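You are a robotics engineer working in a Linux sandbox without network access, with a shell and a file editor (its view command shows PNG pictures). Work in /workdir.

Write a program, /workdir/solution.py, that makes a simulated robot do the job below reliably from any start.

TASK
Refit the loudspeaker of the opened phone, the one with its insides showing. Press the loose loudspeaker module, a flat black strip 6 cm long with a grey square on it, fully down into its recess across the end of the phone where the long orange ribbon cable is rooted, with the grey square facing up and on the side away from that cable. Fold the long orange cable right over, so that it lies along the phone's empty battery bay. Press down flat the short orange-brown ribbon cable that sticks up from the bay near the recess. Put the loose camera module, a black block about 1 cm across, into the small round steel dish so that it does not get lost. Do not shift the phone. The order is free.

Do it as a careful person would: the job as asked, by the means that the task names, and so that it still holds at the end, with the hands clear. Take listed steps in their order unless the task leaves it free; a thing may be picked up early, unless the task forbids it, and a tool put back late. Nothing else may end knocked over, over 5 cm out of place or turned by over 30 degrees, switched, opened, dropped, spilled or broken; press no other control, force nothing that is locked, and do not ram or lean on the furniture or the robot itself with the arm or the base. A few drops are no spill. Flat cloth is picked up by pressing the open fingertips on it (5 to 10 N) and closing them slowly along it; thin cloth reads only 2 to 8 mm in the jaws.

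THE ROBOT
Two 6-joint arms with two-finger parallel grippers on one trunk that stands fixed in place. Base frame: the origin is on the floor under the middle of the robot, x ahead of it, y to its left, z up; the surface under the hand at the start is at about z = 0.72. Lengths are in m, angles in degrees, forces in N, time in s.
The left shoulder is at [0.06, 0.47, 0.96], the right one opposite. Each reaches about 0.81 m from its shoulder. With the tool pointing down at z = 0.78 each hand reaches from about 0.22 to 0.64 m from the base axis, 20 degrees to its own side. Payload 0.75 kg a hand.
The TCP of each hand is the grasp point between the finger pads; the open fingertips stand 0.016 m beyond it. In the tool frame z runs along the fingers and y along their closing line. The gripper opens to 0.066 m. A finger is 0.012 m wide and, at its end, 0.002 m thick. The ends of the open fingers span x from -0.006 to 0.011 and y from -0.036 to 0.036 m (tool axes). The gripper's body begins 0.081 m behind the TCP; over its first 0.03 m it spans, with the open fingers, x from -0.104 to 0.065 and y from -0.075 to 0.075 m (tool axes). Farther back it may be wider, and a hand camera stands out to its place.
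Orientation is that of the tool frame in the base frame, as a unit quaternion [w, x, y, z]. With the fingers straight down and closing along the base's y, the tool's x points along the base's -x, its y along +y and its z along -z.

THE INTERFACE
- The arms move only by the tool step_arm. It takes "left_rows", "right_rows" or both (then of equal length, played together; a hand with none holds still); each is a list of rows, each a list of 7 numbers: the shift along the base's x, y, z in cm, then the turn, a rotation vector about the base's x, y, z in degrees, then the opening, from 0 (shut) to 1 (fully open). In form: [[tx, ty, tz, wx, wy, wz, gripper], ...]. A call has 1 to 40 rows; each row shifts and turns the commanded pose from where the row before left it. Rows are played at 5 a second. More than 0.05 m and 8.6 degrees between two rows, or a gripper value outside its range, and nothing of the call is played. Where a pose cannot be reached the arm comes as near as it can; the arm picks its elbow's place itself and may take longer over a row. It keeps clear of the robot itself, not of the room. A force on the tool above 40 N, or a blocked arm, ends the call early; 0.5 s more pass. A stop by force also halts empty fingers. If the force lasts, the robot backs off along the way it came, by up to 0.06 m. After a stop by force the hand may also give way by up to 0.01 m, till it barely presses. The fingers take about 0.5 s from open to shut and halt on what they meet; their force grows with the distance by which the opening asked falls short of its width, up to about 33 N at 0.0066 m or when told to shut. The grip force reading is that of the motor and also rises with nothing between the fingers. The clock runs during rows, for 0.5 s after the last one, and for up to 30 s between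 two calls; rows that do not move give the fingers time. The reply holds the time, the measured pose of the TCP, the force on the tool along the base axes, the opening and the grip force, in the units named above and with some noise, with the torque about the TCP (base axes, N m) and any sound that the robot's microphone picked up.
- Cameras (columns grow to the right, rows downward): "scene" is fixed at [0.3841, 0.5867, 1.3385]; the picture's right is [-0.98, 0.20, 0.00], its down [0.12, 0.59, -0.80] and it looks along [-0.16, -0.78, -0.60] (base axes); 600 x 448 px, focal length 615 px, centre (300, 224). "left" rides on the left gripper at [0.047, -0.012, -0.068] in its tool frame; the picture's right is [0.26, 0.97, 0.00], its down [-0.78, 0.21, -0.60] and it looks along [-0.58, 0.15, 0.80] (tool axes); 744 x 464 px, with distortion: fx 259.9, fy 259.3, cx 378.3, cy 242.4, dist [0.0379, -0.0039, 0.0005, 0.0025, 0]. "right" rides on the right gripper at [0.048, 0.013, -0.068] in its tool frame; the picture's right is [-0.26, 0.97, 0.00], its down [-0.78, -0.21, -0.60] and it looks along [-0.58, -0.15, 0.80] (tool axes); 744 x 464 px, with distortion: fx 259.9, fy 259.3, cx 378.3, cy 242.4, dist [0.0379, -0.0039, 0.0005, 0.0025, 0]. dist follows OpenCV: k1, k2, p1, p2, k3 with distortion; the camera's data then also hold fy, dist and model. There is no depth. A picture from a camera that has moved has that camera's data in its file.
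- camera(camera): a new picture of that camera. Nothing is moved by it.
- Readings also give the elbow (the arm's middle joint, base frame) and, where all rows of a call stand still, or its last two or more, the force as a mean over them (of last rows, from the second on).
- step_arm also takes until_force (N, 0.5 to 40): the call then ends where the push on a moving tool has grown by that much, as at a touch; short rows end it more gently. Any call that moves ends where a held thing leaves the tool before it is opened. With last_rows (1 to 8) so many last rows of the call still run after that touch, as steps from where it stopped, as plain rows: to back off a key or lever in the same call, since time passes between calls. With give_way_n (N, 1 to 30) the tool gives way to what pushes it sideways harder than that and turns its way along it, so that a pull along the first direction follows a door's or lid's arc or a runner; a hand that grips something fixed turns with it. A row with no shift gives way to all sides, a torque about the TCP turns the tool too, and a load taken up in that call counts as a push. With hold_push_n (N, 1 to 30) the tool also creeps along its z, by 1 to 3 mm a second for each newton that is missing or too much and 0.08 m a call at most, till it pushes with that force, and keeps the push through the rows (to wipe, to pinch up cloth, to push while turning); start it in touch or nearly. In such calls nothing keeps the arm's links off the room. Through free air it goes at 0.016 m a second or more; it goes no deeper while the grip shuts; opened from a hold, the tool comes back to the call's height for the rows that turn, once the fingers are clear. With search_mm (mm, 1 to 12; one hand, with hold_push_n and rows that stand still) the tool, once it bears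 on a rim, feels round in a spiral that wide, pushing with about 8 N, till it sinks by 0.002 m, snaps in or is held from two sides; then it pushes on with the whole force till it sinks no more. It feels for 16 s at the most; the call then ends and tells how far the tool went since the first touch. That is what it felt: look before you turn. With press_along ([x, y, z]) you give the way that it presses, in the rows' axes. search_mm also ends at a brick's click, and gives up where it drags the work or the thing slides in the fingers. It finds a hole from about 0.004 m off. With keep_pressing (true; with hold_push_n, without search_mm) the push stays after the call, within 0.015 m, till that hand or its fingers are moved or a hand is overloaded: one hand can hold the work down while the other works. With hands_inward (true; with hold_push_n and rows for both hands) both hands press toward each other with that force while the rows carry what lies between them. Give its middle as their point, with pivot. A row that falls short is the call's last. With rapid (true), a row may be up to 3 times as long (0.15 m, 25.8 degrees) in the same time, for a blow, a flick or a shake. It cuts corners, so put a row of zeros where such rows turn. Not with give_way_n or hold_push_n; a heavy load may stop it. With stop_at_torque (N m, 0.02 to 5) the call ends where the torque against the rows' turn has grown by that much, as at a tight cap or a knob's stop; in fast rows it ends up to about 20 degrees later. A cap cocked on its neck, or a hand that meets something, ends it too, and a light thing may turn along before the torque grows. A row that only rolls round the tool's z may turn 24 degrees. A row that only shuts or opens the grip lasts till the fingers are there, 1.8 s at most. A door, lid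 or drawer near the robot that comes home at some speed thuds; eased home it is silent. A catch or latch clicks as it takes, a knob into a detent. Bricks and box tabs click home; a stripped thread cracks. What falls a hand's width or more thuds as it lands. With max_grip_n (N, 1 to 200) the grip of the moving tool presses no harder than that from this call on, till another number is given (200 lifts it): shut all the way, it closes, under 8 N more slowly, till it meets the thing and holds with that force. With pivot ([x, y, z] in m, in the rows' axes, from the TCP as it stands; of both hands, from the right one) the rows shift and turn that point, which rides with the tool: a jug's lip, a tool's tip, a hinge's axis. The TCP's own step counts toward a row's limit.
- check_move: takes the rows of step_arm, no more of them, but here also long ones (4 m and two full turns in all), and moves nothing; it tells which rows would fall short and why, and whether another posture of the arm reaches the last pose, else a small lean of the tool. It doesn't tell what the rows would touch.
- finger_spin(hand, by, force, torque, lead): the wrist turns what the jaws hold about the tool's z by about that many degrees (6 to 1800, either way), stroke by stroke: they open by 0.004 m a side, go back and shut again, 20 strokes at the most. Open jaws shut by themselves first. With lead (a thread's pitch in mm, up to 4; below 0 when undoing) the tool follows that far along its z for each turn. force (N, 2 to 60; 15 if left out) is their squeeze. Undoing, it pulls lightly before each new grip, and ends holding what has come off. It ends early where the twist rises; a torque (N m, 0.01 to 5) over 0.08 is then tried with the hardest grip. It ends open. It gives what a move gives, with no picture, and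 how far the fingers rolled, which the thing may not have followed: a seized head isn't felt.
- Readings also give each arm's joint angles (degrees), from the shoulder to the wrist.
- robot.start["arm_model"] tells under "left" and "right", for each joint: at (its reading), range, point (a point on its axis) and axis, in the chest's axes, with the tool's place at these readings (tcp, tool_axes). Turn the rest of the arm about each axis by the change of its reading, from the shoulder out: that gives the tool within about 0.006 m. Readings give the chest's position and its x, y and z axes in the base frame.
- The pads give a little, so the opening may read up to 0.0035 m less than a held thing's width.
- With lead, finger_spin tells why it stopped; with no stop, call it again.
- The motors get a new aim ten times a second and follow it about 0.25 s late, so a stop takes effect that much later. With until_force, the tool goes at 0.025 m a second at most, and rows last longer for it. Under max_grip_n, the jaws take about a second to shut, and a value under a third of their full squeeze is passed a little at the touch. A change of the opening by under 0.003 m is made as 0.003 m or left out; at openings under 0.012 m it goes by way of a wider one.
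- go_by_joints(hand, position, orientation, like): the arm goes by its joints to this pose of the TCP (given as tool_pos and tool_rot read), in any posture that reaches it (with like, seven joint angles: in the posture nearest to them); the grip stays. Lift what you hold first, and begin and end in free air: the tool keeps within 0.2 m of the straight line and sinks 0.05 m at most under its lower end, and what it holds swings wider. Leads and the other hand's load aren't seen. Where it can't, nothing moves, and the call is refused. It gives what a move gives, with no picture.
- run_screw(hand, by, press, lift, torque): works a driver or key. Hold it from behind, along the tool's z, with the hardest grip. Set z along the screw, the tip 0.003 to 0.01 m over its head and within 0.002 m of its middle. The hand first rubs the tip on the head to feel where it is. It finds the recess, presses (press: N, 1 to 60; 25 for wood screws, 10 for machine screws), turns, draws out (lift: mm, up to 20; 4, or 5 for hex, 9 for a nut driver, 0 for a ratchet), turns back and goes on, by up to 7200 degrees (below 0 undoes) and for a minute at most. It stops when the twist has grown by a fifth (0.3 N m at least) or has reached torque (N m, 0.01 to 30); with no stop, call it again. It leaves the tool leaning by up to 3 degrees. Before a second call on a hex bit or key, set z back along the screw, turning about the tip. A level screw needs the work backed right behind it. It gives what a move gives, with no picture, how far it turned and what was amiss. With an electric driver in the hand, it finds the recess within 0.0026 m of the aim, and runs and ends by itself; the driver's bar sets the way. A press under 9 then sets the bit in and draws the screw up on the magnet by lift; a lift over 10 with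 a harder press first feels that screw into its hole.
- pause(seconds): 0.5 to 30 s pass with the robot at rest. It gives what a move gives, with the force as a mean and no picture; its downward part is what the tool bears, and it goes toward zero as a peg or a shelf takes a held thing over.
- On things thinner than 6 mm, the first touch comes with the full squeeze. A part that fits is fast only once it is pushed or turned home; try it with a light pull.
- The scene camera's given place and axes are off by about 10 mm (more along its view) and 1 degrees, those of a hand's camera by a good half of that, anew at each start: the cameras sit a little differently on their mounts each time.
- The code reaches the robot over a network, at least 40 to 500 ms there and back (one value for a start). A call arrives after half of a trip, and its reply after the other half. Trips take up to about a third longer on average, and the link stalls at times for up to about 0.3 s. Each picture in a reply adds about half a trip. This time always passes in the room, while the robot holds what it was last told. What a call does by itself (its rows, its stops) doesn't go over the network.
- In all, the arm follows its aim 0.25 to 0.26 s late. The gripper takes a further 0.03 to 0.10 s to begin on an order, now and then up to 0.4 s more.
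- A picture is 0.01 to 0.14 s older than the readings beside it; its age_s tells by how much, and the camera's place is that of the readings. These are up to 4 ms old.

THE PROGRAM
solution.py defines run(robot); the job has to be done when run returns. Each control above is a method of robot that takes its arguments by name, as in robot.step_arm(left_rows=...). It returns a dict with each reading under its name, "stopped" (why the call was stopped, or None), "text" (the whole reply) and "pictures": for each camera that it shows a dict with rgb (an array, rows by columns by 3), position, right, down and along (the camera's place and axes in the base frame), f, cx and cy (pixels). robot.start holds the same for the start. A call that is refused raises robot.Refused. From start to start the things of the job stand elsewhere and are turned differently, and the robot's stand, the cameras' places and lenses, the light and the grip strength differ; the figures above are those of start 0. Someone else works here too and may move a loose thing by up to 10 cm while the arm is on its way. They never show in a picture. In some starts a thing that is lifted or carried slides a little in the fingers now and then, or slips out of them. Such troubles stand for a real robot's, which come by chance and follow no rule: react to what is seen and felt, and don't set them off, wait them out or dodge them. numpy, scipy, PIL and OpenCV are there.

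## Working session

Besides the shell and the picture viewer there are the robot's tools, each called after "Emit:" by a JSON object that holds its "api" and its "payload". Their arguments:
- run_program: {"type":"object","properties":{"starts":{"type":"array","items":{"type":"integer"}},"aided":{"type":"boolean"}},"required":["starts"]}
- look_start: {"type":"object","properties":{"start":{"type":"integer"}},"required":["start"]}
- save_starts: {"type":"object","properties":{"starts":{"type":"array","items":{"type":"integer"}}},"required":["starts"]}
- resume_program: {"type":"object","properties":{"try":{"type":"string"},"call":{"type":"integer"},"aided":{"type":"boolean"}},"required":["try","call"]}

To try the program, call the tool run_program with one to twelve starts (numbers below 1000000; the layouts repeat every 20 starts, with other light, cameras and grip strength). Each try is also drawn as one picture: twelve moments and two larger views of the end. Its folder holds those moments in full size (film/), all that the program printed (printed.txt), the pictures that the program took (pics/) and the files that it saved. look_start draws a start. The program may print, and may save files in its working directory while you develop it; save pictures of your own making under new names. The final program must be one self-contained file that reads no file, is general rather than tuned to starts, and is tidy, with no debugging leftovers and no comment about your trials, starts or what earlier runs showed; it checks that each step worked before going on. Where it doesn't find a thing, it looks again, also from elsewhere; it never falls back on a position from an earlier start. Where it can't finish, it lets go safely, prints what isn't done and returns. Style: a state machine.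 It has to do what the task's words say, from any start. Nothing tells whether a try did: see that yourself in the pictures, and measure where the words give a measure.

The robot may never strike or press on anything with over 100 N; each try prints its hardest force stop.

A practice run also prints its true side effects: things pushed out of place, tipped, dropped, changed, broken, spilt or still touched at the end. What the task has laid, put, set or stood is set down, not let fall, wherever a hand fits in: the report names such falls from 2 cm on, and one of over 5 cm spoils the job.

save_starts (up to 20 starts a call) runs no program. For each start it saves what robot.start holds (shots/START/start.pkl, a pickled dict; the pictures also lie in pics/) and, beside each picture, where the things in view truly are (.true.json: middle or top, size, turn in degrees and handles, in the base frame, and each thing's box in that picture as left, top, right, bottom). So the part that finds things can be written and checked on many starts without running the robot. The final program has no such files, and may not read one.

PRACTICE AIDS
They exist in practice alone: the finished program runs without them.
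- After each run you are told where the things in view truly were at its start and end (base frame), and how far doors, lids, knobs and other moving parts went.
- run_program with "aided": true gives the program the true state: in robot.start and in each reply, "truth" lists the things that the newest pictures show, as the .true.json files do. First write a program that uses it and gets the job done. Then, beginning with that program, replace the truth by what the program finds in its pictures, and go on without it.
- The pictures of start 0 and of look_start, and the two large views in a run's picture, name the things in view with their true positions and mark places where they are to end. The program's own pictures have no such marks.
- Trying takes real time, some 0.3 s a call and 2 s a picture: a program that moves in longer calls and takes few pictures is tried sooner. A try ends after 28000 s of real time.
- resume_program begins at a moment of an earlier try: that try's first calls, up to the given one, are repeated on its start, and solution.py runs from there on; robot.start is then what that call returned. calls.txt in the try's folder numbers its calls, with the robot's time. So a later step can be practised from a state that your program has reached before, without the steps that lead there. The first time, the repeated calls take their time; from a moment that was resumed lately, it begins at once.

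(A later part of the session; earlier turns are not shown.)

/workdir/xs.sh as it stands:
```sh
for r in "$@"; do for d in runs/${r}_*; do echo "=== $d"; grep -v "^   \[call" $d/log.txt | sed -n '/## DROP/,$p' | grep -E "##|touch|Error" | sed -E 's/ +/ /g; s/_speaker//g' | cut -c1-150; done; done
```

Emit:
{"api": "resume_program", "payload": {"try": "023_start51", "call": 114, "aided": true}}

```text
start 51: the program ran to its end; ended at 492 s after 111 calls; force stops 0; side effects: none; picture: runs/030_start51/film.png
truly, at the start (base frame, m): old loudspeaker module middle [0.487, 0.0, 0.722], turned -90.0 degrees; phone speaker seat top [0.342, -0.078, 0.722], turned -92.0 degrees; wide orange flat cable middle [0.375, -0.075, 0.742], turned to 60.0 degrees (shut 0.0, open 180.0); short brown flat cable middle [0.321, -0.052, 0.738], turned to 52.0 degrees (shut 0.0, open 100.0); front camera module middle [0.473, 0.073, 0.722], turned 47.0 degrees; steel screw dish middle [0.589, -0.099, 0.728], turned 161.0 degrees; wide cable plug middle [0.389, -0.111, 0.791], turned to -11.0 degrees (shut -25.0, open 1.0); ports drawer middle [0.549, -0.383, 0.839], slid to 0.0 (shut 0.0, open 0.105); wide cable middle middle [0.382, -0.092, 0.768], turned to -7.1 degrees (shut -25.0, open 1.0); old phone battery pull tab middle [0.436, -0.194, 0.722], turned to -9.0 degrees (shut -9.0, open 180.0); fine tweezer leaf middle [0.335, 0.118, 0.724], turned to 8.2 degrees (shut 0.0, open 8.0); fine tweezers middle [0.343, 0.125, 0.724], turned 1.0 degrees; old phone battery middle [0.408, -0.166, 0.722], turned -136.0 degrees; perforated tweezer leaf middle [0.341, 0.157, 0.726], turned to 1.7 degrees (shut 0.0, open 2.0); precision screwdriver middle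 [0.388, 0.144, 0.726], turned -37.0 degrees; perforated tweezers middle [0.333, 0.162, 0.723], turned 147.0 degrees
truly, at the end (base frame, m): old loudspeaker module middle [0.342, -0.074, 0.724], turned -91.0 degrees; phone speaker seat top [0.342, -0.074, 0.722], turned -92.0 degrees; wide orange flat cable middle [0.371, -0.046, 0.727], turned to 180.0 degrees (shut 0.0, open 180.0); short brown flat cable middle [0.321, -0.041, 0.723], turned to -0.0 degrees (shut 0.0, open 100.0); front camera module middle [0.588, -0.101, 0.726], turned 59.0 degrees; steel screw dish middle [0.589, -0.099, 0.728], turned 161.0 degrees; ports drawer middle [0.549, -0.383, 0.839], slid to 0.0 (shut 0.0, open 0.105); old blue toothbrush middle [0.347, 0.254, 0.727], turned -90.0 degrees; brackets drawer middle [0.549, -0.383, 0.788], slid to 0.0 (shut 0.0, open 0.105); stickers box middle [0.523, 0.293, 0.754], turned -45.0 degrees; small parts cabinet middle [0.545, -0.47, 0.798], turned 90.0 degrees; black pry card middle [0.439, 0.233, 0.72], turned -90.0 degrees; clear parts tub middle [0.51, 0.248, 0.75], turned -46.0 degrees; wipes box middle [0.552, 0.255, 0.761], turned -47.0 degrees; ribbed pry tool middle [0.351, 0.185, 0.724], turned 171.0 degrees; blue flux box middle [0.511, 0.194, 0.75], turned -46.0 degrees
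truly, parts that move: wide orange flat cable turns from 0 (shut) to 180 (open) degrees: 60 at the start, 60 to 180 on the way, 180 at the end; short brown flat cable turns from 0 (shut) to 100 (open) degrees: 52 at the start, -0 to 52 on the way, -0 at the end; wide cable plug turns from -25 (shut) to 1 (open) degrees: -11 at the start, -11 to -3.3 on the way, -3.3 at the end; ports drawer slides from 0 (shut) to 105 (open) mm: 0 at the start, 0 to 0 on the way, 0 at the end; wide cable middle turns from -25 (shut) to 1 (open) degrees: -7.1 at the start, -7.1 to 1 on the way, 1 at the end; old phone battery pull tab turns from -9 (shut) to 180 (open) degrees: -9 at the start, -9 to -9 on the way, -9 at the end; fine tweezer leaf turns from 0 (shut) to 8 (open) degrees: 8.2 at the start, 8.2 to 8.2 on the way, 8.2 at the end; perforated tweezer leaf turns from 0 (shut) to 2 (open) degrees: 1.7 at the start, 1.7 to 1.7 on the way, 1.7 at the end
```

Emit:
{"api": "resume_program", "payload": {"try": "023_start42", "call": 140, "aided": true}}

```text
start 42: the program ran to its end; ended at 592 s after 129 calls; force stops 0; side effects: none; picture: runs/031_start42/film.png
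truly, at the start (base frame, m): old loudspeaker module middle [0.537, 0.1, 0.722], turned -90.0 degrees; phone speaker seat top [0.392, 0.022, 0.722], turned -92.0 degrees; wide orange flat cable middle [0.425, 0.025, 0.742], turned to 60.0 degrees (shut 0.0, open 180.0); short brown flat cable middle [0.371, 0.048, 0.738], turned to 52.0 degrees (shut 0.0, open 100.0); front camera module middle [0.556, 0.137, 0.722], turned 135.0 degrees; steel screw dish middle [0.544, -0.03, 0.728], turned 0.0 degrees; wide cable plug middle [0.439, -0.011, 0.791], turned to -11.0 degrees (shut -25.0, open 1.0); wide cable middle middle [0.432, 0.008, 0.768], turned to -7.1 degrees (shut -25.0, open 1.0); old phone battery middle [0.458, -0.066, 0.722], turned -136.0 degrees; old phone battery pull tab middle [0.486, -0.094, 0.722], turned to -9.0 degrees (shut -9.0, open 180.0); fine tweezers middle [0.393, 0.225, 0.724], turned 1.0 degrees; fine tweezer leaf middle [0.385, 0.218, 0.724], turned to 8.2 degrees (shut 0.0, open 8.0); perforated tweezer leaf middle [0.391, 0.257, 0.726], turned to 1.7 degrees (shut 0.0, open 2.0); perforated tweezers middle [0.383, 0.262, 0.723], turned 147.0 degrees; old phone battery lead middle [0.48, -0.015, 0.723], turned to -0.1 degrees (shut -10.0, open 170.0); ribbed pry tool middle [0.401, 0.285, 0.724], turned 171.0 degrees
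truly, at the end (base frame, m): old loudspeaker module middle [0.399, 0.021, 0.724], turned -91.0 degrees; phone speaker seat top [0.394, 0.021, 0.722], turned -90.0 degrees; wide orange flat cable middle [0.423, 0.051, 0.727], turned to 180.0 degrees (shut 0.0, open 180.0); short brown flat cable middle [0.373, 0.055, 0.723], turned to -0.0 degrees (shut 0.0, open 100.0); front camera module middle [0.544, -0.031, 0.726], turned 120.0 degrees; steel screw dish middle [0.545, -0.031, 0.728], turned 0.0 degrees; old blue toothbrush middle [0.397, 0.354, 0.727], turned -90.0 degrees; ribbed pry tool middle [0.401, 0.285, 0.724], turned 171.0 degrees; perforated tweezer leaf middle [0.391, 0.257, 0.726], turned to 1.7 degrees (shut 0.0, open 2.0); perforated tweezers middle [0.383, 0.262, 0.723], turned 147.0 degrees; small parts cabinet middle [0.595, -0.37, 0.798], turned 90.0 degrees; fine tweezers middle [0.393, 0.225, 0.724], turned 1.0 degrees; fine tweezer leaf middle [0.385, 0.218, 0.724], turned to 8.2 degrees (shut 0.0, open 8.0); navy tin lid middle [0.499, 0.333, 0.736], turned -90.0 degrees; precision screwdriver middle [0.438, 0.244, 0.726], turned -37.0 degrees; sim eject pin middle [0.467, 0.256, 0.72], turned -90.0 degrees
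truly, parts that move: wide orange flat cable turns from 0 (shut) to 180 (open) degrees: 60 at the start, 60 to 180 on the way, 180 at the end; short brown flat cable turns from 0 (shut) to 100 (open) degrees: 52 at the start, -0 to 52 on the way, -0 at the end; wide cable plug turns from -25 (shut) to 1 (open) degrees: -11 at the start, -11 to -1.8 on the way, -3.4 at the end; wide cable middle turns from -25 (shut) to 1 (open) degrees: -7.1 at the start, -7.1 to 1 on the way, 1 at the end; old phone battery pull tab turns from -9 (shut) to 180 (open) degrees: -9 at the start, -9 to -9 on the way, -9 at the end; fine tweezer leaf turns from 0 (shut) to 8 (open) degrees: 8.2 at the start, 8.2 to 8.2 on the way, 8.2 at the end; perforated tweezer leaf turns from 0 (shut) to 2 (open) degrees: 1.7 at the start, 1.7 to 1.7 on the way, 1.7 at the end; old phone battery lead turns from -10 (shut) to 170 (open) degrees: -0.1 at the start, -0.1 to -0.1 on the way, -0.1 at the end
```

Emit:
{"api": "resume_program", "payload": {"try": "023_start43", "call": 104, "aided": true}}

```text
start 43: the program ran to its end; ended at 386 s after 67 calls; force stops 0; side effects: none; picture: runs/032_start43/film.png
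truly, at the start (base frame, m): old loudspeaker module middle [0.487, -0.05, 0.722], turned -90.0 degrees; phone speaker seat top [0.342, -0.128, 0.722], turned -92.0 degrees; wide orange flat cable middle [0.375, -0.125, 0.742], turned to 60.0 degrees (shut 0.0, open 180.0); short brown flat cable middle [0.321, -0.102, 0.738], turned to 52.0 degrees (shut 0.0, open 100.0); front camera module middle [0.532, -0.003, 0.722], turned -30.0 degrees; steel screw dish middle [0.523, -0.245, 0.728], turned -177.0 degrees; wide cable plug middle [0.389, -0.162, 0.791], turned to -11.0 degrees (shut -25.0, open 1.0); wide cable middle middle [0.382, -0.142, 0.768], turned to -7.1 degrees (shut -25.0, open 1.0); old phone battery pull tab middle [0.436, -0.244, 0.722], turned to -9.0 degrees (shut -9.0, open 180.0); old phone battery middle [0.408, -0.216, 0.722], turned -136.0 degrees; old phone battery lead middle [0.43, -0.165, 0.723], turned to -0.1 degrees (shut -10.0, open 170.0); perforated tweezer leaf middle [0.341, 0.107, 0.726], turned to 1.7 degrees (shut 0.0, open 2.0); fine tweezers middle [0.343, 0.075, 0.724], turned 1.0 degrees; fine tweezer leaf middle [0.335, 0.068, 0.724], turned to 8.2 degrees (shut 0.0, open 8.0); precision screwdriver middle [0.389, 0.094, 0.726], turned -37.0 degrees; perforated tweezers middle [0.333, 0.112, 0.723], turned 147.0 degrees
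truly, at the end (base frame, m): old loudspeaker module middle [0.342, -0.128, 0.724], turned -92.0 degrees; phone speaker seat top [0.342, -0.128, 0.722], turned -92.0 degrees; wide orange flat cable middle [0.371, -0.099, 0.727], turned to 180.0 degrees (shut 0.0, open 180.0); short brown flat cable middle [0.321, -0.094, 0.723], turned to -0.0 degrees (shut 0.0, open 100.0); front camera module middle [0.523, -0.243, 0.726], turned -32.0 degrees; steel screw dish middle [0.523, -0.245, 0.728], turned -177.0 degrees; old phone battery pull tab middle [0.436, -0.244, 0.722], turned to -9.0 degrees (shut -9.0, open 180.0); brackets drawer middle [0.549, -0.433, 0.788], slid to 0.0 (shut 0.0, open 0.105); old phone battery middle [0.408, -0.216, 0.722], turned -136.0 degrees; old blue toothbrush middle [0.347, 0.204, 0.727], turned -90.0 degrees; stickers box middle [0.523, 0.242, 0.754], turned -45.0 degrees; amber heat tape roll middle [0.483, 0.208, 0.74], turned -90.0 degrees; clear parts tub middle [0.51, 0.198, 0.75], turned -46.0 degrees; old phone battery lead middle [0.43, -0.165, 0.723], turned to -0.1 degrees (shut -10.0, open 170.0); small parts cabinet middle [0.545, -0.52, 0.798], turned 90.0 degrees; blue solder wick spool middle [0.524, 0.242, 0.73], turned -90.0 degrees
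truly, parts that move: wide orange flat cable turns from 0 (shut) to 180 (open) degrees: 60 at the start, 60 to 180 on the way, 180 at the end; short brown flat cable turns from 0 (shut) to 100 (open) degrees: 52 at the start, -0 to 52 on the way, -0 at the end; wide cable plug turns from -25 (shut) to 1 (open) degrees: -11 at the start, -11 to -3.3 on the way, -3.3 at the end; wide cable middle turns from -25 (shut) to 1 (open) degrees: -7.1 at the start, -7.1 to 1 on the way, 1 at the end; old phone battery pull tab turns from -9 (shut) to 180 (open) degrees: -9 at the start, -9 to -9 on the way, -9 at the end; old phone battery lead turns from -10 (shut) to 170 (open) degrees: -0.1 at the start, -0.1 to -0.1 on the way, -0.1 at the end; perforated tweezer leaf turns from 0 (shut) to 2 (open) degrees: 1.7 at the start, 1.7 to 1.7 on the way, 1.7 at the end; fine tweezer leaf turns from 0 (shut) to 8 (open) degrees: 8.2 at the start, 8.2 to 8.2 on the way, 8.2 at the end
```

```bash
cd /workdir && bash xs.sh 029 030 031 032
```

```text
=== runs/029_start43
## DROP 0 2.5 0 9
## -> push [-0.2 2.6 1.3] [10.9 0. -0.5] TRUE [-0.1 2. 4. ] yaw 0.0 tilt 11 seat [0.342, -0.128, 0.722] -92.0
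[56] touch [-2.2 -2.1 0.3] [-3.3 -4.8 4.6]
## after push TRUE [ 1. -1. 2.] yaw 1.0 tilt 0 seat [0.342, -0.128, 0.722] -92.0
## -> press [ 0.9 0.1 -0.4] [ 0.2 -0. 1. ] TRUE [ 1. -1. 2.] yaw 1.0 tilt 0 seat [0.342, -0.128, 0.722] -92.0
=== runs/030_start51
## DROP 0 -2.5 0 9
## -> push [-0.3 -1.8 2.3] [-14.3 0.9 -0.6] TRUE [ 0.1 -2. 4. ] yaw 0.0 tilt 14 seat [0.342, -0.078, 0.722] -92.0
[62] touch [-2.2 -2.5 -1.2] [-2.7 -4.8 4.5]
## after push TRUE [ 0.1 -2. 4. ] yaw 0.0 tilt 14 seat [0.342, -0.074, 0.722] -92.0
## -> push [-0.1 -1.2 2.6] [-12.3 0.4 -0. ] TRUE [ 0.1 -2. 4. ] yaw 0.0 tilt 14 seat [0.342, -0.074, 0.722] -92.0
[80] touch [-0.4 -1.6 -0. ] [-1.7 -4.8 4.9]
## after push TRUE [ 0.1 -2. 4. ] yaw 0.0 tilt 14 seat [0.342, -0.074, 0.722] -92.0
## -> push [-0.1 -1.3 2.2] [-13.4 1.1 -0.1] TRUE [ 0.1 -2. 4. ] yaw 0.0 tilt 14 seat [0.342, -0.074, 0.722] -92.0
[100] touch [-1.2 -1.6 0.1] [-10.7 -14.8 4.1]
## after push TRUE [0. 0. 2.] yaw 1.0 tilt 0 seat [0.342, -0.074, 0.722] -92.0
## -> press [-0. 0.8 0. ] [0.2 0.3 0.5] TRUE [0. 0. 2.] yaw 1.0 tilt 0 seat [0.342, -0.074, 0.722] -92.0
=== runs/031_start42
## DROP 3.5 0 0 9
## -> push [3.4 0.4 0.8] [-0.9 0.9 -0.6] TRUE [4. 0.1 2. ] yaw 0.0 tilt 0 seat [0.392, 0.022, 0.722] -92.0
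[60] touch [-1. 1.9 -0.1] [-14.5 20.1 4.5]
## after push TRUE [4. 0.1 2. ] yaw 0.0 tilt 0 seat [0.392, 0.022, 0.722] -92.0
## -> push [3.3 0.5 1.1] [-0.4 1.6 -0.5] TRUE [4. 0.1 2. ] yaw 0.0 tilt 0 seat [0.392, 0.022, 0.722] -92.0
[82] touch [-2.7 2.4 -2.4] [-16.6 22.2 4.9]
## after push TRUE [ 4. -1.1 2. ] yaw 0.0 tilt 0 seat [0.399, 0.022, 0.722] -89.0
## -> push [ 3.1 -0.2 1.1] [-1.4 0.9 0. ] TRUE [ 4. -1.1 2. ] yaw 0.0 tilt 0 seat [0.399, 0.022, 0.722] -89.0
[101] touch [-0.9 1.7 -0.9] [-18.1 24.2 5.1]
## after push TRUE [5. 0. 2.] yaw 1.0 tilt 0 seat [0.396, 0.021, 0.722] -90.0
## -> push [3.6 0. 1.2] [-1.2 0.5 0.8] TRUE [5. 0. 2.] yaw 1.0 tilt 0 seat [0.396, 0.021, 0.722] -90.0
[123] touch [-0.8 0.8 -1. ] [ 3.4 -5.6 3.1]
## after push TRUE [5. 0. 2.] yaw -1.0 tilt 0 seat [0.394, 0.021, 0.722] -90.0
=== runs/032_start43
## DROP -3.5 0 0 9
## -> push [-3.7 0.2 1.8] [-0.1 4.9 -0.2] TRUE [-3. -0.1 4. ] yaw 0.0 tilt 5 seat [0.342, -0.128, 0.722] -92.0
[55] touch [-0.2 -0.5 0.4] [-2.9 -4.2 4.9]
## after push TRUE [0. 0. 2.] yaw 0.0 tilt 0 seat [0.342, -0.128, 0.722] -92.0
## -> press [-0.4 0.4 -0.7] [-0.1 -0.1 -0.3] TRUE [0. 0. 2.] yaw 0.0 tilt 0 seat [0.342, -0.128, 0.722] -92.0
```

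```bash
cd /workdir; ls; wc -l src/*.py
```

```text
__pycache__
ba0.py
ba1.pkl
ba1.py
build.py
cache
cache.py
collect.py
core.py
dev.py
devrun.py
em.py
exp.py
fing.py
g1.py
g2.py
id0.py
id1.py
id2.py
id3.py
lay.py
lg.py
lib.py
load.py
mont.py
pics
plot.py
queue.txt
rp.py
rpl.py
runs
shots
show.py
sm.py
solution.py
src
src_old_ctx2
src_old_ctx3
src_old_ctx4
start0
t1.py
t10.py
t11.py
t12.py
t13.py
t14.py
t15.py
t16.py
t17.py
t18.py
t19.py
t2.py
t20.py
t21.py
t22.py
t23.py
t24.py
t25.py
t26.py
t27.py
t28.py
t3.py
t30.py
t31.py
t32.py
t33.py
t34.py
t35.py
t36.py
t37.py
t38.py
t4.py
t40.py
t41.py
t42.py
t43.py
t5.py
t6.py
t7.py
t8.py
t9.py
v
vis.py
xs.sh
   87 src/10_geometry.py
  259 src/20_views.py
  190 src/25_things.py
  313 src/30_arm.py
  265 src/40_bench.py
  344 src/50_job.py
 1458 total
```

```bash
cd /workdir; cat src/50_job.py
```

```text
# ---------------------------------------------------------------- the job

SEAT = np.array([-0.3, -1.8, 2.2]) * MM     # the middle of the recess's floor, in the phone's frame
IN_PLACE = Pose()                           # the loudspeaker's pose in the frame of that seat
PHONE_MIDDLE, PHONE_SIZE = np.array([(2, 62, 0), (74, 151, 7)]) * MM
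SPEAKER_SIZE = np.array([59.6, 21, 3]) * MM
RELEASE = 9 * MM            # the loudspeaker is let go this far over that floor, with the fingers clear of the phone's rim
DIVIDER, RIM = 6.2 * MM, 7 * MM     # heights of the recess's walls: the one toward the bay, and the others
LEVEL = np.radians(2.5)      # it lies level when it is seen to tilt by less
PRESS_FORCE = 28            # newtons
FLAT = np.radians(14)       # a cable that is seen lower than this lies flat
UPRIGHT = np.radians(80)    # the shut fingers can lay down a cable that is lower than this
PHONE_LOOKOUTS = np.array([(60, 30, 30), (30, -25, 30), (30, 115, 30)]) * MM    # in the phone's frame
MOST_ATTEMPTS = 8           # for each part of the job
MOST_STEPS = 250


class Job(Bench):
    """The state machine. Each state is a method that takes one step and returns the next state.

    Each part of the job has a state that checks it by eye. That state either passes or leads to the states
    that do the work, and these lead back to it. The job ends when all checks pass in a row.
    """

    def __init__(self, robot):
        super().__init__(robot)
        self.troubles = (Failed, robot.Refused, np.linalg.LinAlgError, cv2.error)
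        self.parts = {self.survey: "surveying the bench",
                      self.check_long_cable: "folding the long cable over",
                      self.check_short_cable: "pressing the short cable flat",
                      self.check_module: "putting the camera module into the dish",
                      self.check_speaker: "pressing the loudspeaker into its recess"}
        self.part, self.done, self.attempts = None, set(), collections.Counter()
        self.attempts_before_round = 0
        self.angle = 0.0         # of the cable that was last looked at
        self.lie = IN_PLACE     # of the loudspeaker, in its seat's frame
        self.pressed = False

    def run(self):
        state = self.next_part
        for _ in range(MOST_STEPS):
            try:
                state = state()
            except self.troubles as trouble:
                print(f"{state.__name__}: {trouble}")
                state = self.next_part if isinstance(trouble, Moved) and not self.arm.holding else self.recover
            if state is None:
                break
        left = [name for part, name in self.parts.items() if part not in self.done]
        print("Not done: " + "; ".join(left) if left else "All done.")

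    # -- from part to part

    def next_part(self):
        for part in self.parts:
            if part in self.done:
                continue
            if self.attempts[part] < MOST_ATTEMPTS:
                self.part = part
                self.attempts[part] += 1
                return part
            if part in (self.survey, self.check_long_cable):    # nothing else is safe while that cable stands in the way
                return self.finish
        if sum(self.attempts.values()) == self.attempts_before_round:
            return self.finish
        self.attempts_before_round = sum(self.attempts.values())
        self.done &= {self.survey}
        return self.next_part

    def passed(self):
        self.attempts[self.part] -= 1
        self.done.add(self.part)
        return self.next_part

    def recover(self):
        """Set down what is held where it came from, and start afresh from the resting place."""
        arm, source, self.source = self.arm, self.source, None
        if arm:
            arm.set_opening(arm.grip)
            if arm.holding and source:
                self.set_down(source)
            elif arm.holding:
                self.release()
            self.use(None)
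            arm.park()
        return self.next_part

    def finish(self):
        self.use(None)

    def survey(self):
        """Look over the bench with both hands, calibrate them on these views, and find the things."""
        self.use(None)
        for arm in self.arms:
            arm.park()
        shift = np.array([0.002, 0.004, 0.004]) * (self.attempts[self.part] - 1)
        self.views = [view for arm in self.arms for view in self.tour(arm, SURVEY, shift)]
        calibrate(self.arms, self.views)
        self.places = {shape: shape.locate(self.views, BENCH, BENCH_SPAN) for shape in (PHONE, SPEAKER, MODULE, DISH)}
        return self.passed()

    # -- cables

    def cable_is_flat(self, cable):
        self.look_at_phone()
        views = [self.view]
        for point in PHONE_LOOKOUTS:
            views.append(self.look_from(point))
            self.angle, score = cable.angle(views, self.places[PHONE])
            if score > 0.35:
                return self.angle < FLAT
        raise Failed(f"the {cable.name} is not clear in the pictures")

    def lay_down(self, cable, aside=0):
        """Follow the cable's arc down with the shut fingers, from well behind it and this far beside its middle."""
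        distance = 0.8 * cable.length
        angles = np.r_[np.arange(self.angle + 0.5, 6 * MM / distance, -5 * MM / distance), 4 * MM / distance, 0]
        self.stroke([cable.point(distance, angle) + X * aside for angle in angles], 0)

    def check_long_cable(self):
        if self.cable_is_flat(LONG_CABLE):
            return self.passed()
        return self.lay_long_cable if self.angle < UPRIGHT else self.raise_long_cable

    def raise_long_cable(self):
        """Straddle the overhanging cable and push its end past upright with the inner face of one finger."""
        points = []
        for angle in np.radians(np.arange(150, 55, -8)):
            below_end = 18 * MM * np.clip((angle - 1.2) / 0.4, 0, 1)
            distance = LONG_CABLE.length - 18 * MM + below_end
            points.append(LONG_CABLE.point(distance, angle) - Z * below_end * 0.8 + Y * FULL_OPENING / 2)
        self.stroke(points, FULL_OPENING)
        return self.next_part

    def lay_long_cable(self):
        self.lay_down(LONG_CABLE)
        return self.next_part

    def check_short_cable(self):
        return self.passed() if self.cable_is_flat(SHORT_CABLE) else self.lay_short_cable

    def lay_short_cable(self):
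        self.lay_down(SHORT_CABLE, 4 * MM)     # clear of the bay's wall
        return self.next_part

    # -- camera module

    def in_dish(self):
        """The fingertips' poses on the dish's floor, each with its lean and a cost."""
        centre = level(self.find(DISH)).t + Z * DISH_FLOOR
        return [(awkward(lean), stance(centre, heading, lean))
                for heading in np.radians(np.arange(0, 360, 30)) for lean in LEANS]

    def module_in_dish(self):
        """Look into the dish, and if need be once more from another side."""
        options = self.in_dish()
        for _ in range(2):
            arm, (floor,) = self.insist(Option(cost, [pose]) for cost, pose in options)
            self.come_over(arm, floor)
            arm.follow([hover(self.confirm(DISH, floor), TABLE + 0.05)], 0.015)
            self.confirm(DISH, floor)
            if dark_spot_in_dish(self.view, level(self.places[DISH])) > (5 * MM) ** 2:
                return True
            options = [(cost + 2 * (pose.R[:, 0] @ floor.R[:, 0]), pose) for cost, pose in options]
        return False

    def check_module(self):
        if self.places.get(MODULE) is None and self.module_in_dish():
            return self.passed()
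        if apart(self.find(MODULE), self.find(DISH)) < 0.036:
            self.places[MODULE] = None
            raise Failed("it is not clear whether the camera module is in the dish")
        return self.pick_module

    def drop_options(self, grips):
        """Ways from these grips to the dish; the module should stay about level."""
        for (cost, grasp), (_, drop) in itertools.product(grips, self.in_dish()):
            tilt = abs(drop.R[2, 0] - grasp.R[2, 0])
            if tilt < 0.5:
                yield Option(cost + tilt + 0.05 * abs(wrapped(drop.yaw - grasp.yaw)), [grasp, drop])

    def pick_module(self):
        plan = self.choose(self.drop_options(self.grips(MODULE)))
        if plan is None:
            self.bring_closer(MODULE, self.places[DISH])
            return self.next_part
        self.pick(MODULE, plan[0], plan[1][0])
        return self.drop_module

    def drop_module(self):
        for _ in range(3):
            was = self.places[DISH]
            arm, (_, drop) = self.insist(self.drop_options([(0, self.source)]), [self.arm])
            arm.follow([raised(drop, CARRY + 5 * MM)], 0.012)
            self.spot(DISH)
            if apart(self.places[DISH], was) < 0.01:
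                self.set_down(drop.moved(level(self.places[DISH]).t - level(was).t))
                return self.next_part
        raise Failed("the dish keeps moving")

    # -- loudspeaker

    def seat(self, height=0):
        """The loudspeaker's pose at this height over its place in the phone."""
        phone = self.places[PHONE]
        return Pose.flat(*(phone @ SEAT)[:2], phone.yaw, phone.t[2] + SEAT[2] + height)

    def recess_is_empty(self):
        """The brass screw posts show on its floor."""
        self.look_at_phone()
        around = np.array([(x, y, 0) for x in (-1, 0, 1) for y in (-1, 0, 1)]) * 0.7 * MM
        posts = self.view.project(self.places[PHONE] @ (SCREW_POSTS[:, None] + around))
        return np.median(sample(self.view.tan, posts).max(1)) > 0.15

    def check_speaker(self):
        if self.places.get(SPEAKER) is not None:
            return self.pick_speaker
        self.lie = IN_PLACE
        return self.search_phone if self.recess_is_empty() else self.inspect_speaker

    def search_phone(self):
        """Look from several sides whether the loudspeaker has fallen onto the phone; if not, it is on the table."""
        views = [self.look_from(point) for point in (OVER_PHONE, *PHONE_LOOKOUTS)]
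        plate = self.seat() @ SQUARE.middle     # the recess's floor has a look-alike of the grey square
        guesses = SPEAKER.search(views, self.seat(2 * MM) @ (0.01, 0.03, 0), (0.1, 0.12), 8)
        fits = [SQUARE.fit(views, SQUARE.fit(views, guess, TILTED, 5 * MM)[0], TILTED) for guess, _ in guesses]
        for pose, _, agreeing in sorted(fits, key=lambda fit: -fit[2]):
            if agreeing > 0.8 and np.hypot(*(pose @ SQUARE.middle - plate)[:2]) > 5 * MM and has_black_body(views, pose):
                self.lie = self.seat().inv() @ pose
                inside = np.abs(self.lie @ SPEAKER.tops - PHONE_MIDDLE) < PHONE_SIZE / 2 - 1.5 * MM
                return self.inspect_speaker if inside[:, :2].all(1).any() else self.pick_speaker
        return self.pick_speaker

    def inspect_speaker(self):
        """Tell by a close look at its grey square whether it lies level in the recess or has caught on something."""
        above, = self.look_at_phone([SEAT + self.lie.t + Z * 0.022], (1, 3))
        self.arm.go(above, 0.015, 3 * MM, 3 * MM)
        view = self.arm.photograph()
        self.track_phone(view)
        guesses = [(self.seat() @ self.lie).moved(np.array([x, y, 0]) * MM) for x in (0, -4, 4) for y in (0, -4, 4)]
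        pose, _, agreeing = max((SQUARE.fit([view], guess, TILTED, 4 * MM) for guess in guesses), key=lambda fit: fit[2])
        if agreeing < 0.85 or not has_black_body([view], pose):
            if self.lie is IN_PLACE:
                return self.search_phone
            raise Failed("the loudspeaker is not clear in the picture")
        self.lie = self.seat().inv() @ pose
        if np.hypot(*self.lie.R[2, :2]) < LEVEL and np.linalg.norm(self.lie.t) < 3 * MM:
            return self.passed() if self.pressed else self.press_speaker
        self.pressed = False
        return self.regrip_speaker if abs(self.lie.t[0]) > 0.01 or abs(self.lie.t[1]) > 0.018 else self.push_speaker

    def pick_speaker(self):
        """Take it by its ends, so that the fingers hide neither it nor the recess."""
        self.pressed = False
        self.find(PHONE)
        place = level(self.find(SPEAKER))
        plan = self.choose(Option(cost, [grasp, self.seat(RELEASE) @ place.inv() @ grasp])
                           for cost, grasp in self.grips(SPEAKER, (1, 3), 0.2))
        if plan is None:
            self.bring_closer(SPEAKER, self.places[PHONE])
            return self.next_part
        self.pick(SPEAKER, plan[0], plan[1][0])
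        return self.insert_speaker

    def regrip_speaker(self):
        """Take it by its ends again, with the fingers slanted as it lies on the phone."""
        place = self.seat() @ self.lie
        grips = [(awkward(lean), stance(Z * 0.8 * MM, heading, lean)) for heading in (np.pi / 2, -np.pi / 2) for lean in LEANS]
        arm, (grasp, _) = self.insist(Option(cost, [place @ grip, self.seat(RELEASE) @ grip]) for cost, grip in grips)
        held = grasp.inv() @ place
        self.come_over(arm, grasp)
        arm.go(grasp @ Pose(t=-Z * 0.025), 0.015, 2 * MM)
        place, _, agreeing = SQUARE.fit([arm.photograph()], place, TILTED)
        if agreeing < 0.85:
            raise Failed("the loudspeaker is not clear in the picture")
        grasp = place @ held.inv()
        arm.go(grasp.moved(place.R[:, 2] * 9 * MM), 0.008, 0.7 * MM)
        if arm.touch_down(grasp, 0) > 2 * MM:
            raise Failed("the fingers met something beside the loudspeaker")
        self.take(SPEAKER, arm.tip.inv() @ place)
        return self.insert_speaker

    def insert_speaker(self):
        """Measure how it sits in the fingers, then steer it over the recess by eye and let go."""
        arm, view = self.arm, self.arm.photograph()
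        pose, _, agreeing = SPEAKER.fit([view], arm.tip @ self.held, HELD)
        if agreeing < 0.75:
            raise Failed("the loudspeaker sits askew in the fingers")
        held, square = arm.tip.inv() @ pose, arm.tip.inv() @ SQUARE.fit([view], pose, SLID)[0]
        arm.go(raised(self.seat(), CARRY) @ held.inv(), 0.012, 3 * MM)
        for _ in range(10):
            view = arm.photograph()
            self.track_phone(view)
            pose, _, agreeing = SQUARE.fit([view], arm.tip @ square, SLID, 3 * MM)
            if agreeing < 0.6:
                raise Failed("the loudspeaker has turned in the fingers")
            if np.linalg.norm(pose.t - (arm.tip @ square).t) > 0.5 * MM:
                held, square = arm.tip.inv() @ pose @ square.inv() @ held, arm.tip.inv() @ pose
            miss = (arm.tip @ held).step_to(self.seat(RELEASE))
            if np.hypot(*miss[:2]) < 0.5 * MM and abs(miss[2]) < 2.4 * MM and abs(miss[5]) < 0.012:
                self.release()
                return self.next_part
            arm.go(self.seat(RELEASE) @ held.inv(), 5 * MM, 0.35 * MM, 2 * MM)
        raise Failed("the loudspeaker does not line up with the recess")

    def push_speaker(self):
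        """Push its highest side inward by closing one finger against it, just over the wall that it has caught on."""
        side = max((X, -X, Y, -Y), key=lambda side: (self.lie @ (side * SPEAKER_SIZE / 2))[2])
        edge = self.lie @ (side * SPEAKER_SIZE / 2 + X * np.clip(0.6 * self.lie.yaw * side[1], -0.018, 0.018))
        middle = SEAT + edge + side * (6 * MM - FULL_OPENING / 2)
        middle[2] = (DIVIDER if side[1] > 0 else RIM) + 1.4 * MM
        tip, = self.look_at_phone([middle], (1, 3) if side[0] else (0, 2))
        arm = self.arm
        self.come_over(arm, tip)
        arm.go(tip.moved(Z * 9 * MM), 0.015, 1 * MM)
        self.track_phone(arm.photograph())
        arm.touch_down(tip, 0)
        finger = (self.seat().inv() @ arm.tip.t) @ side + FULL_OPENING / 2
        travel = finger - np.abs(side) @ SPEAKER_SIZE / 2 + 0.3 * MM
        arm.set_opening(max(FULL_OPENING - 2 * travel, 0))
        arm.set_opening(FULL_OPENING)
        self.rise()
        return self.next_part

    def press_speaker(self):
        """Press on its middle with the shut fingers."""
        top, = self.look_at_phone([SEAT + Z * SPEAKER_SIZE], range(4))
        arm = self.arm
        self.come_over(arm, top, 0)
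        arm.go(top.moved(Z * 9 * MM), 0.015, 1 * MM)
        arm.touch_down(top)
        arm.press(PRESS_FORCE)
        proud = arm.tip.t[2] - top.t[2]
        arm.lift_off()
        self.rise()
        if abs(proud) > 2.2 * MM:
            raise Failed(f"the loudspeaker's top is {proud / MM:.1f} mm from where it should be")
        self.pressed = True
        return self.next_part


def run(robot):
    Job(robot).run()
```

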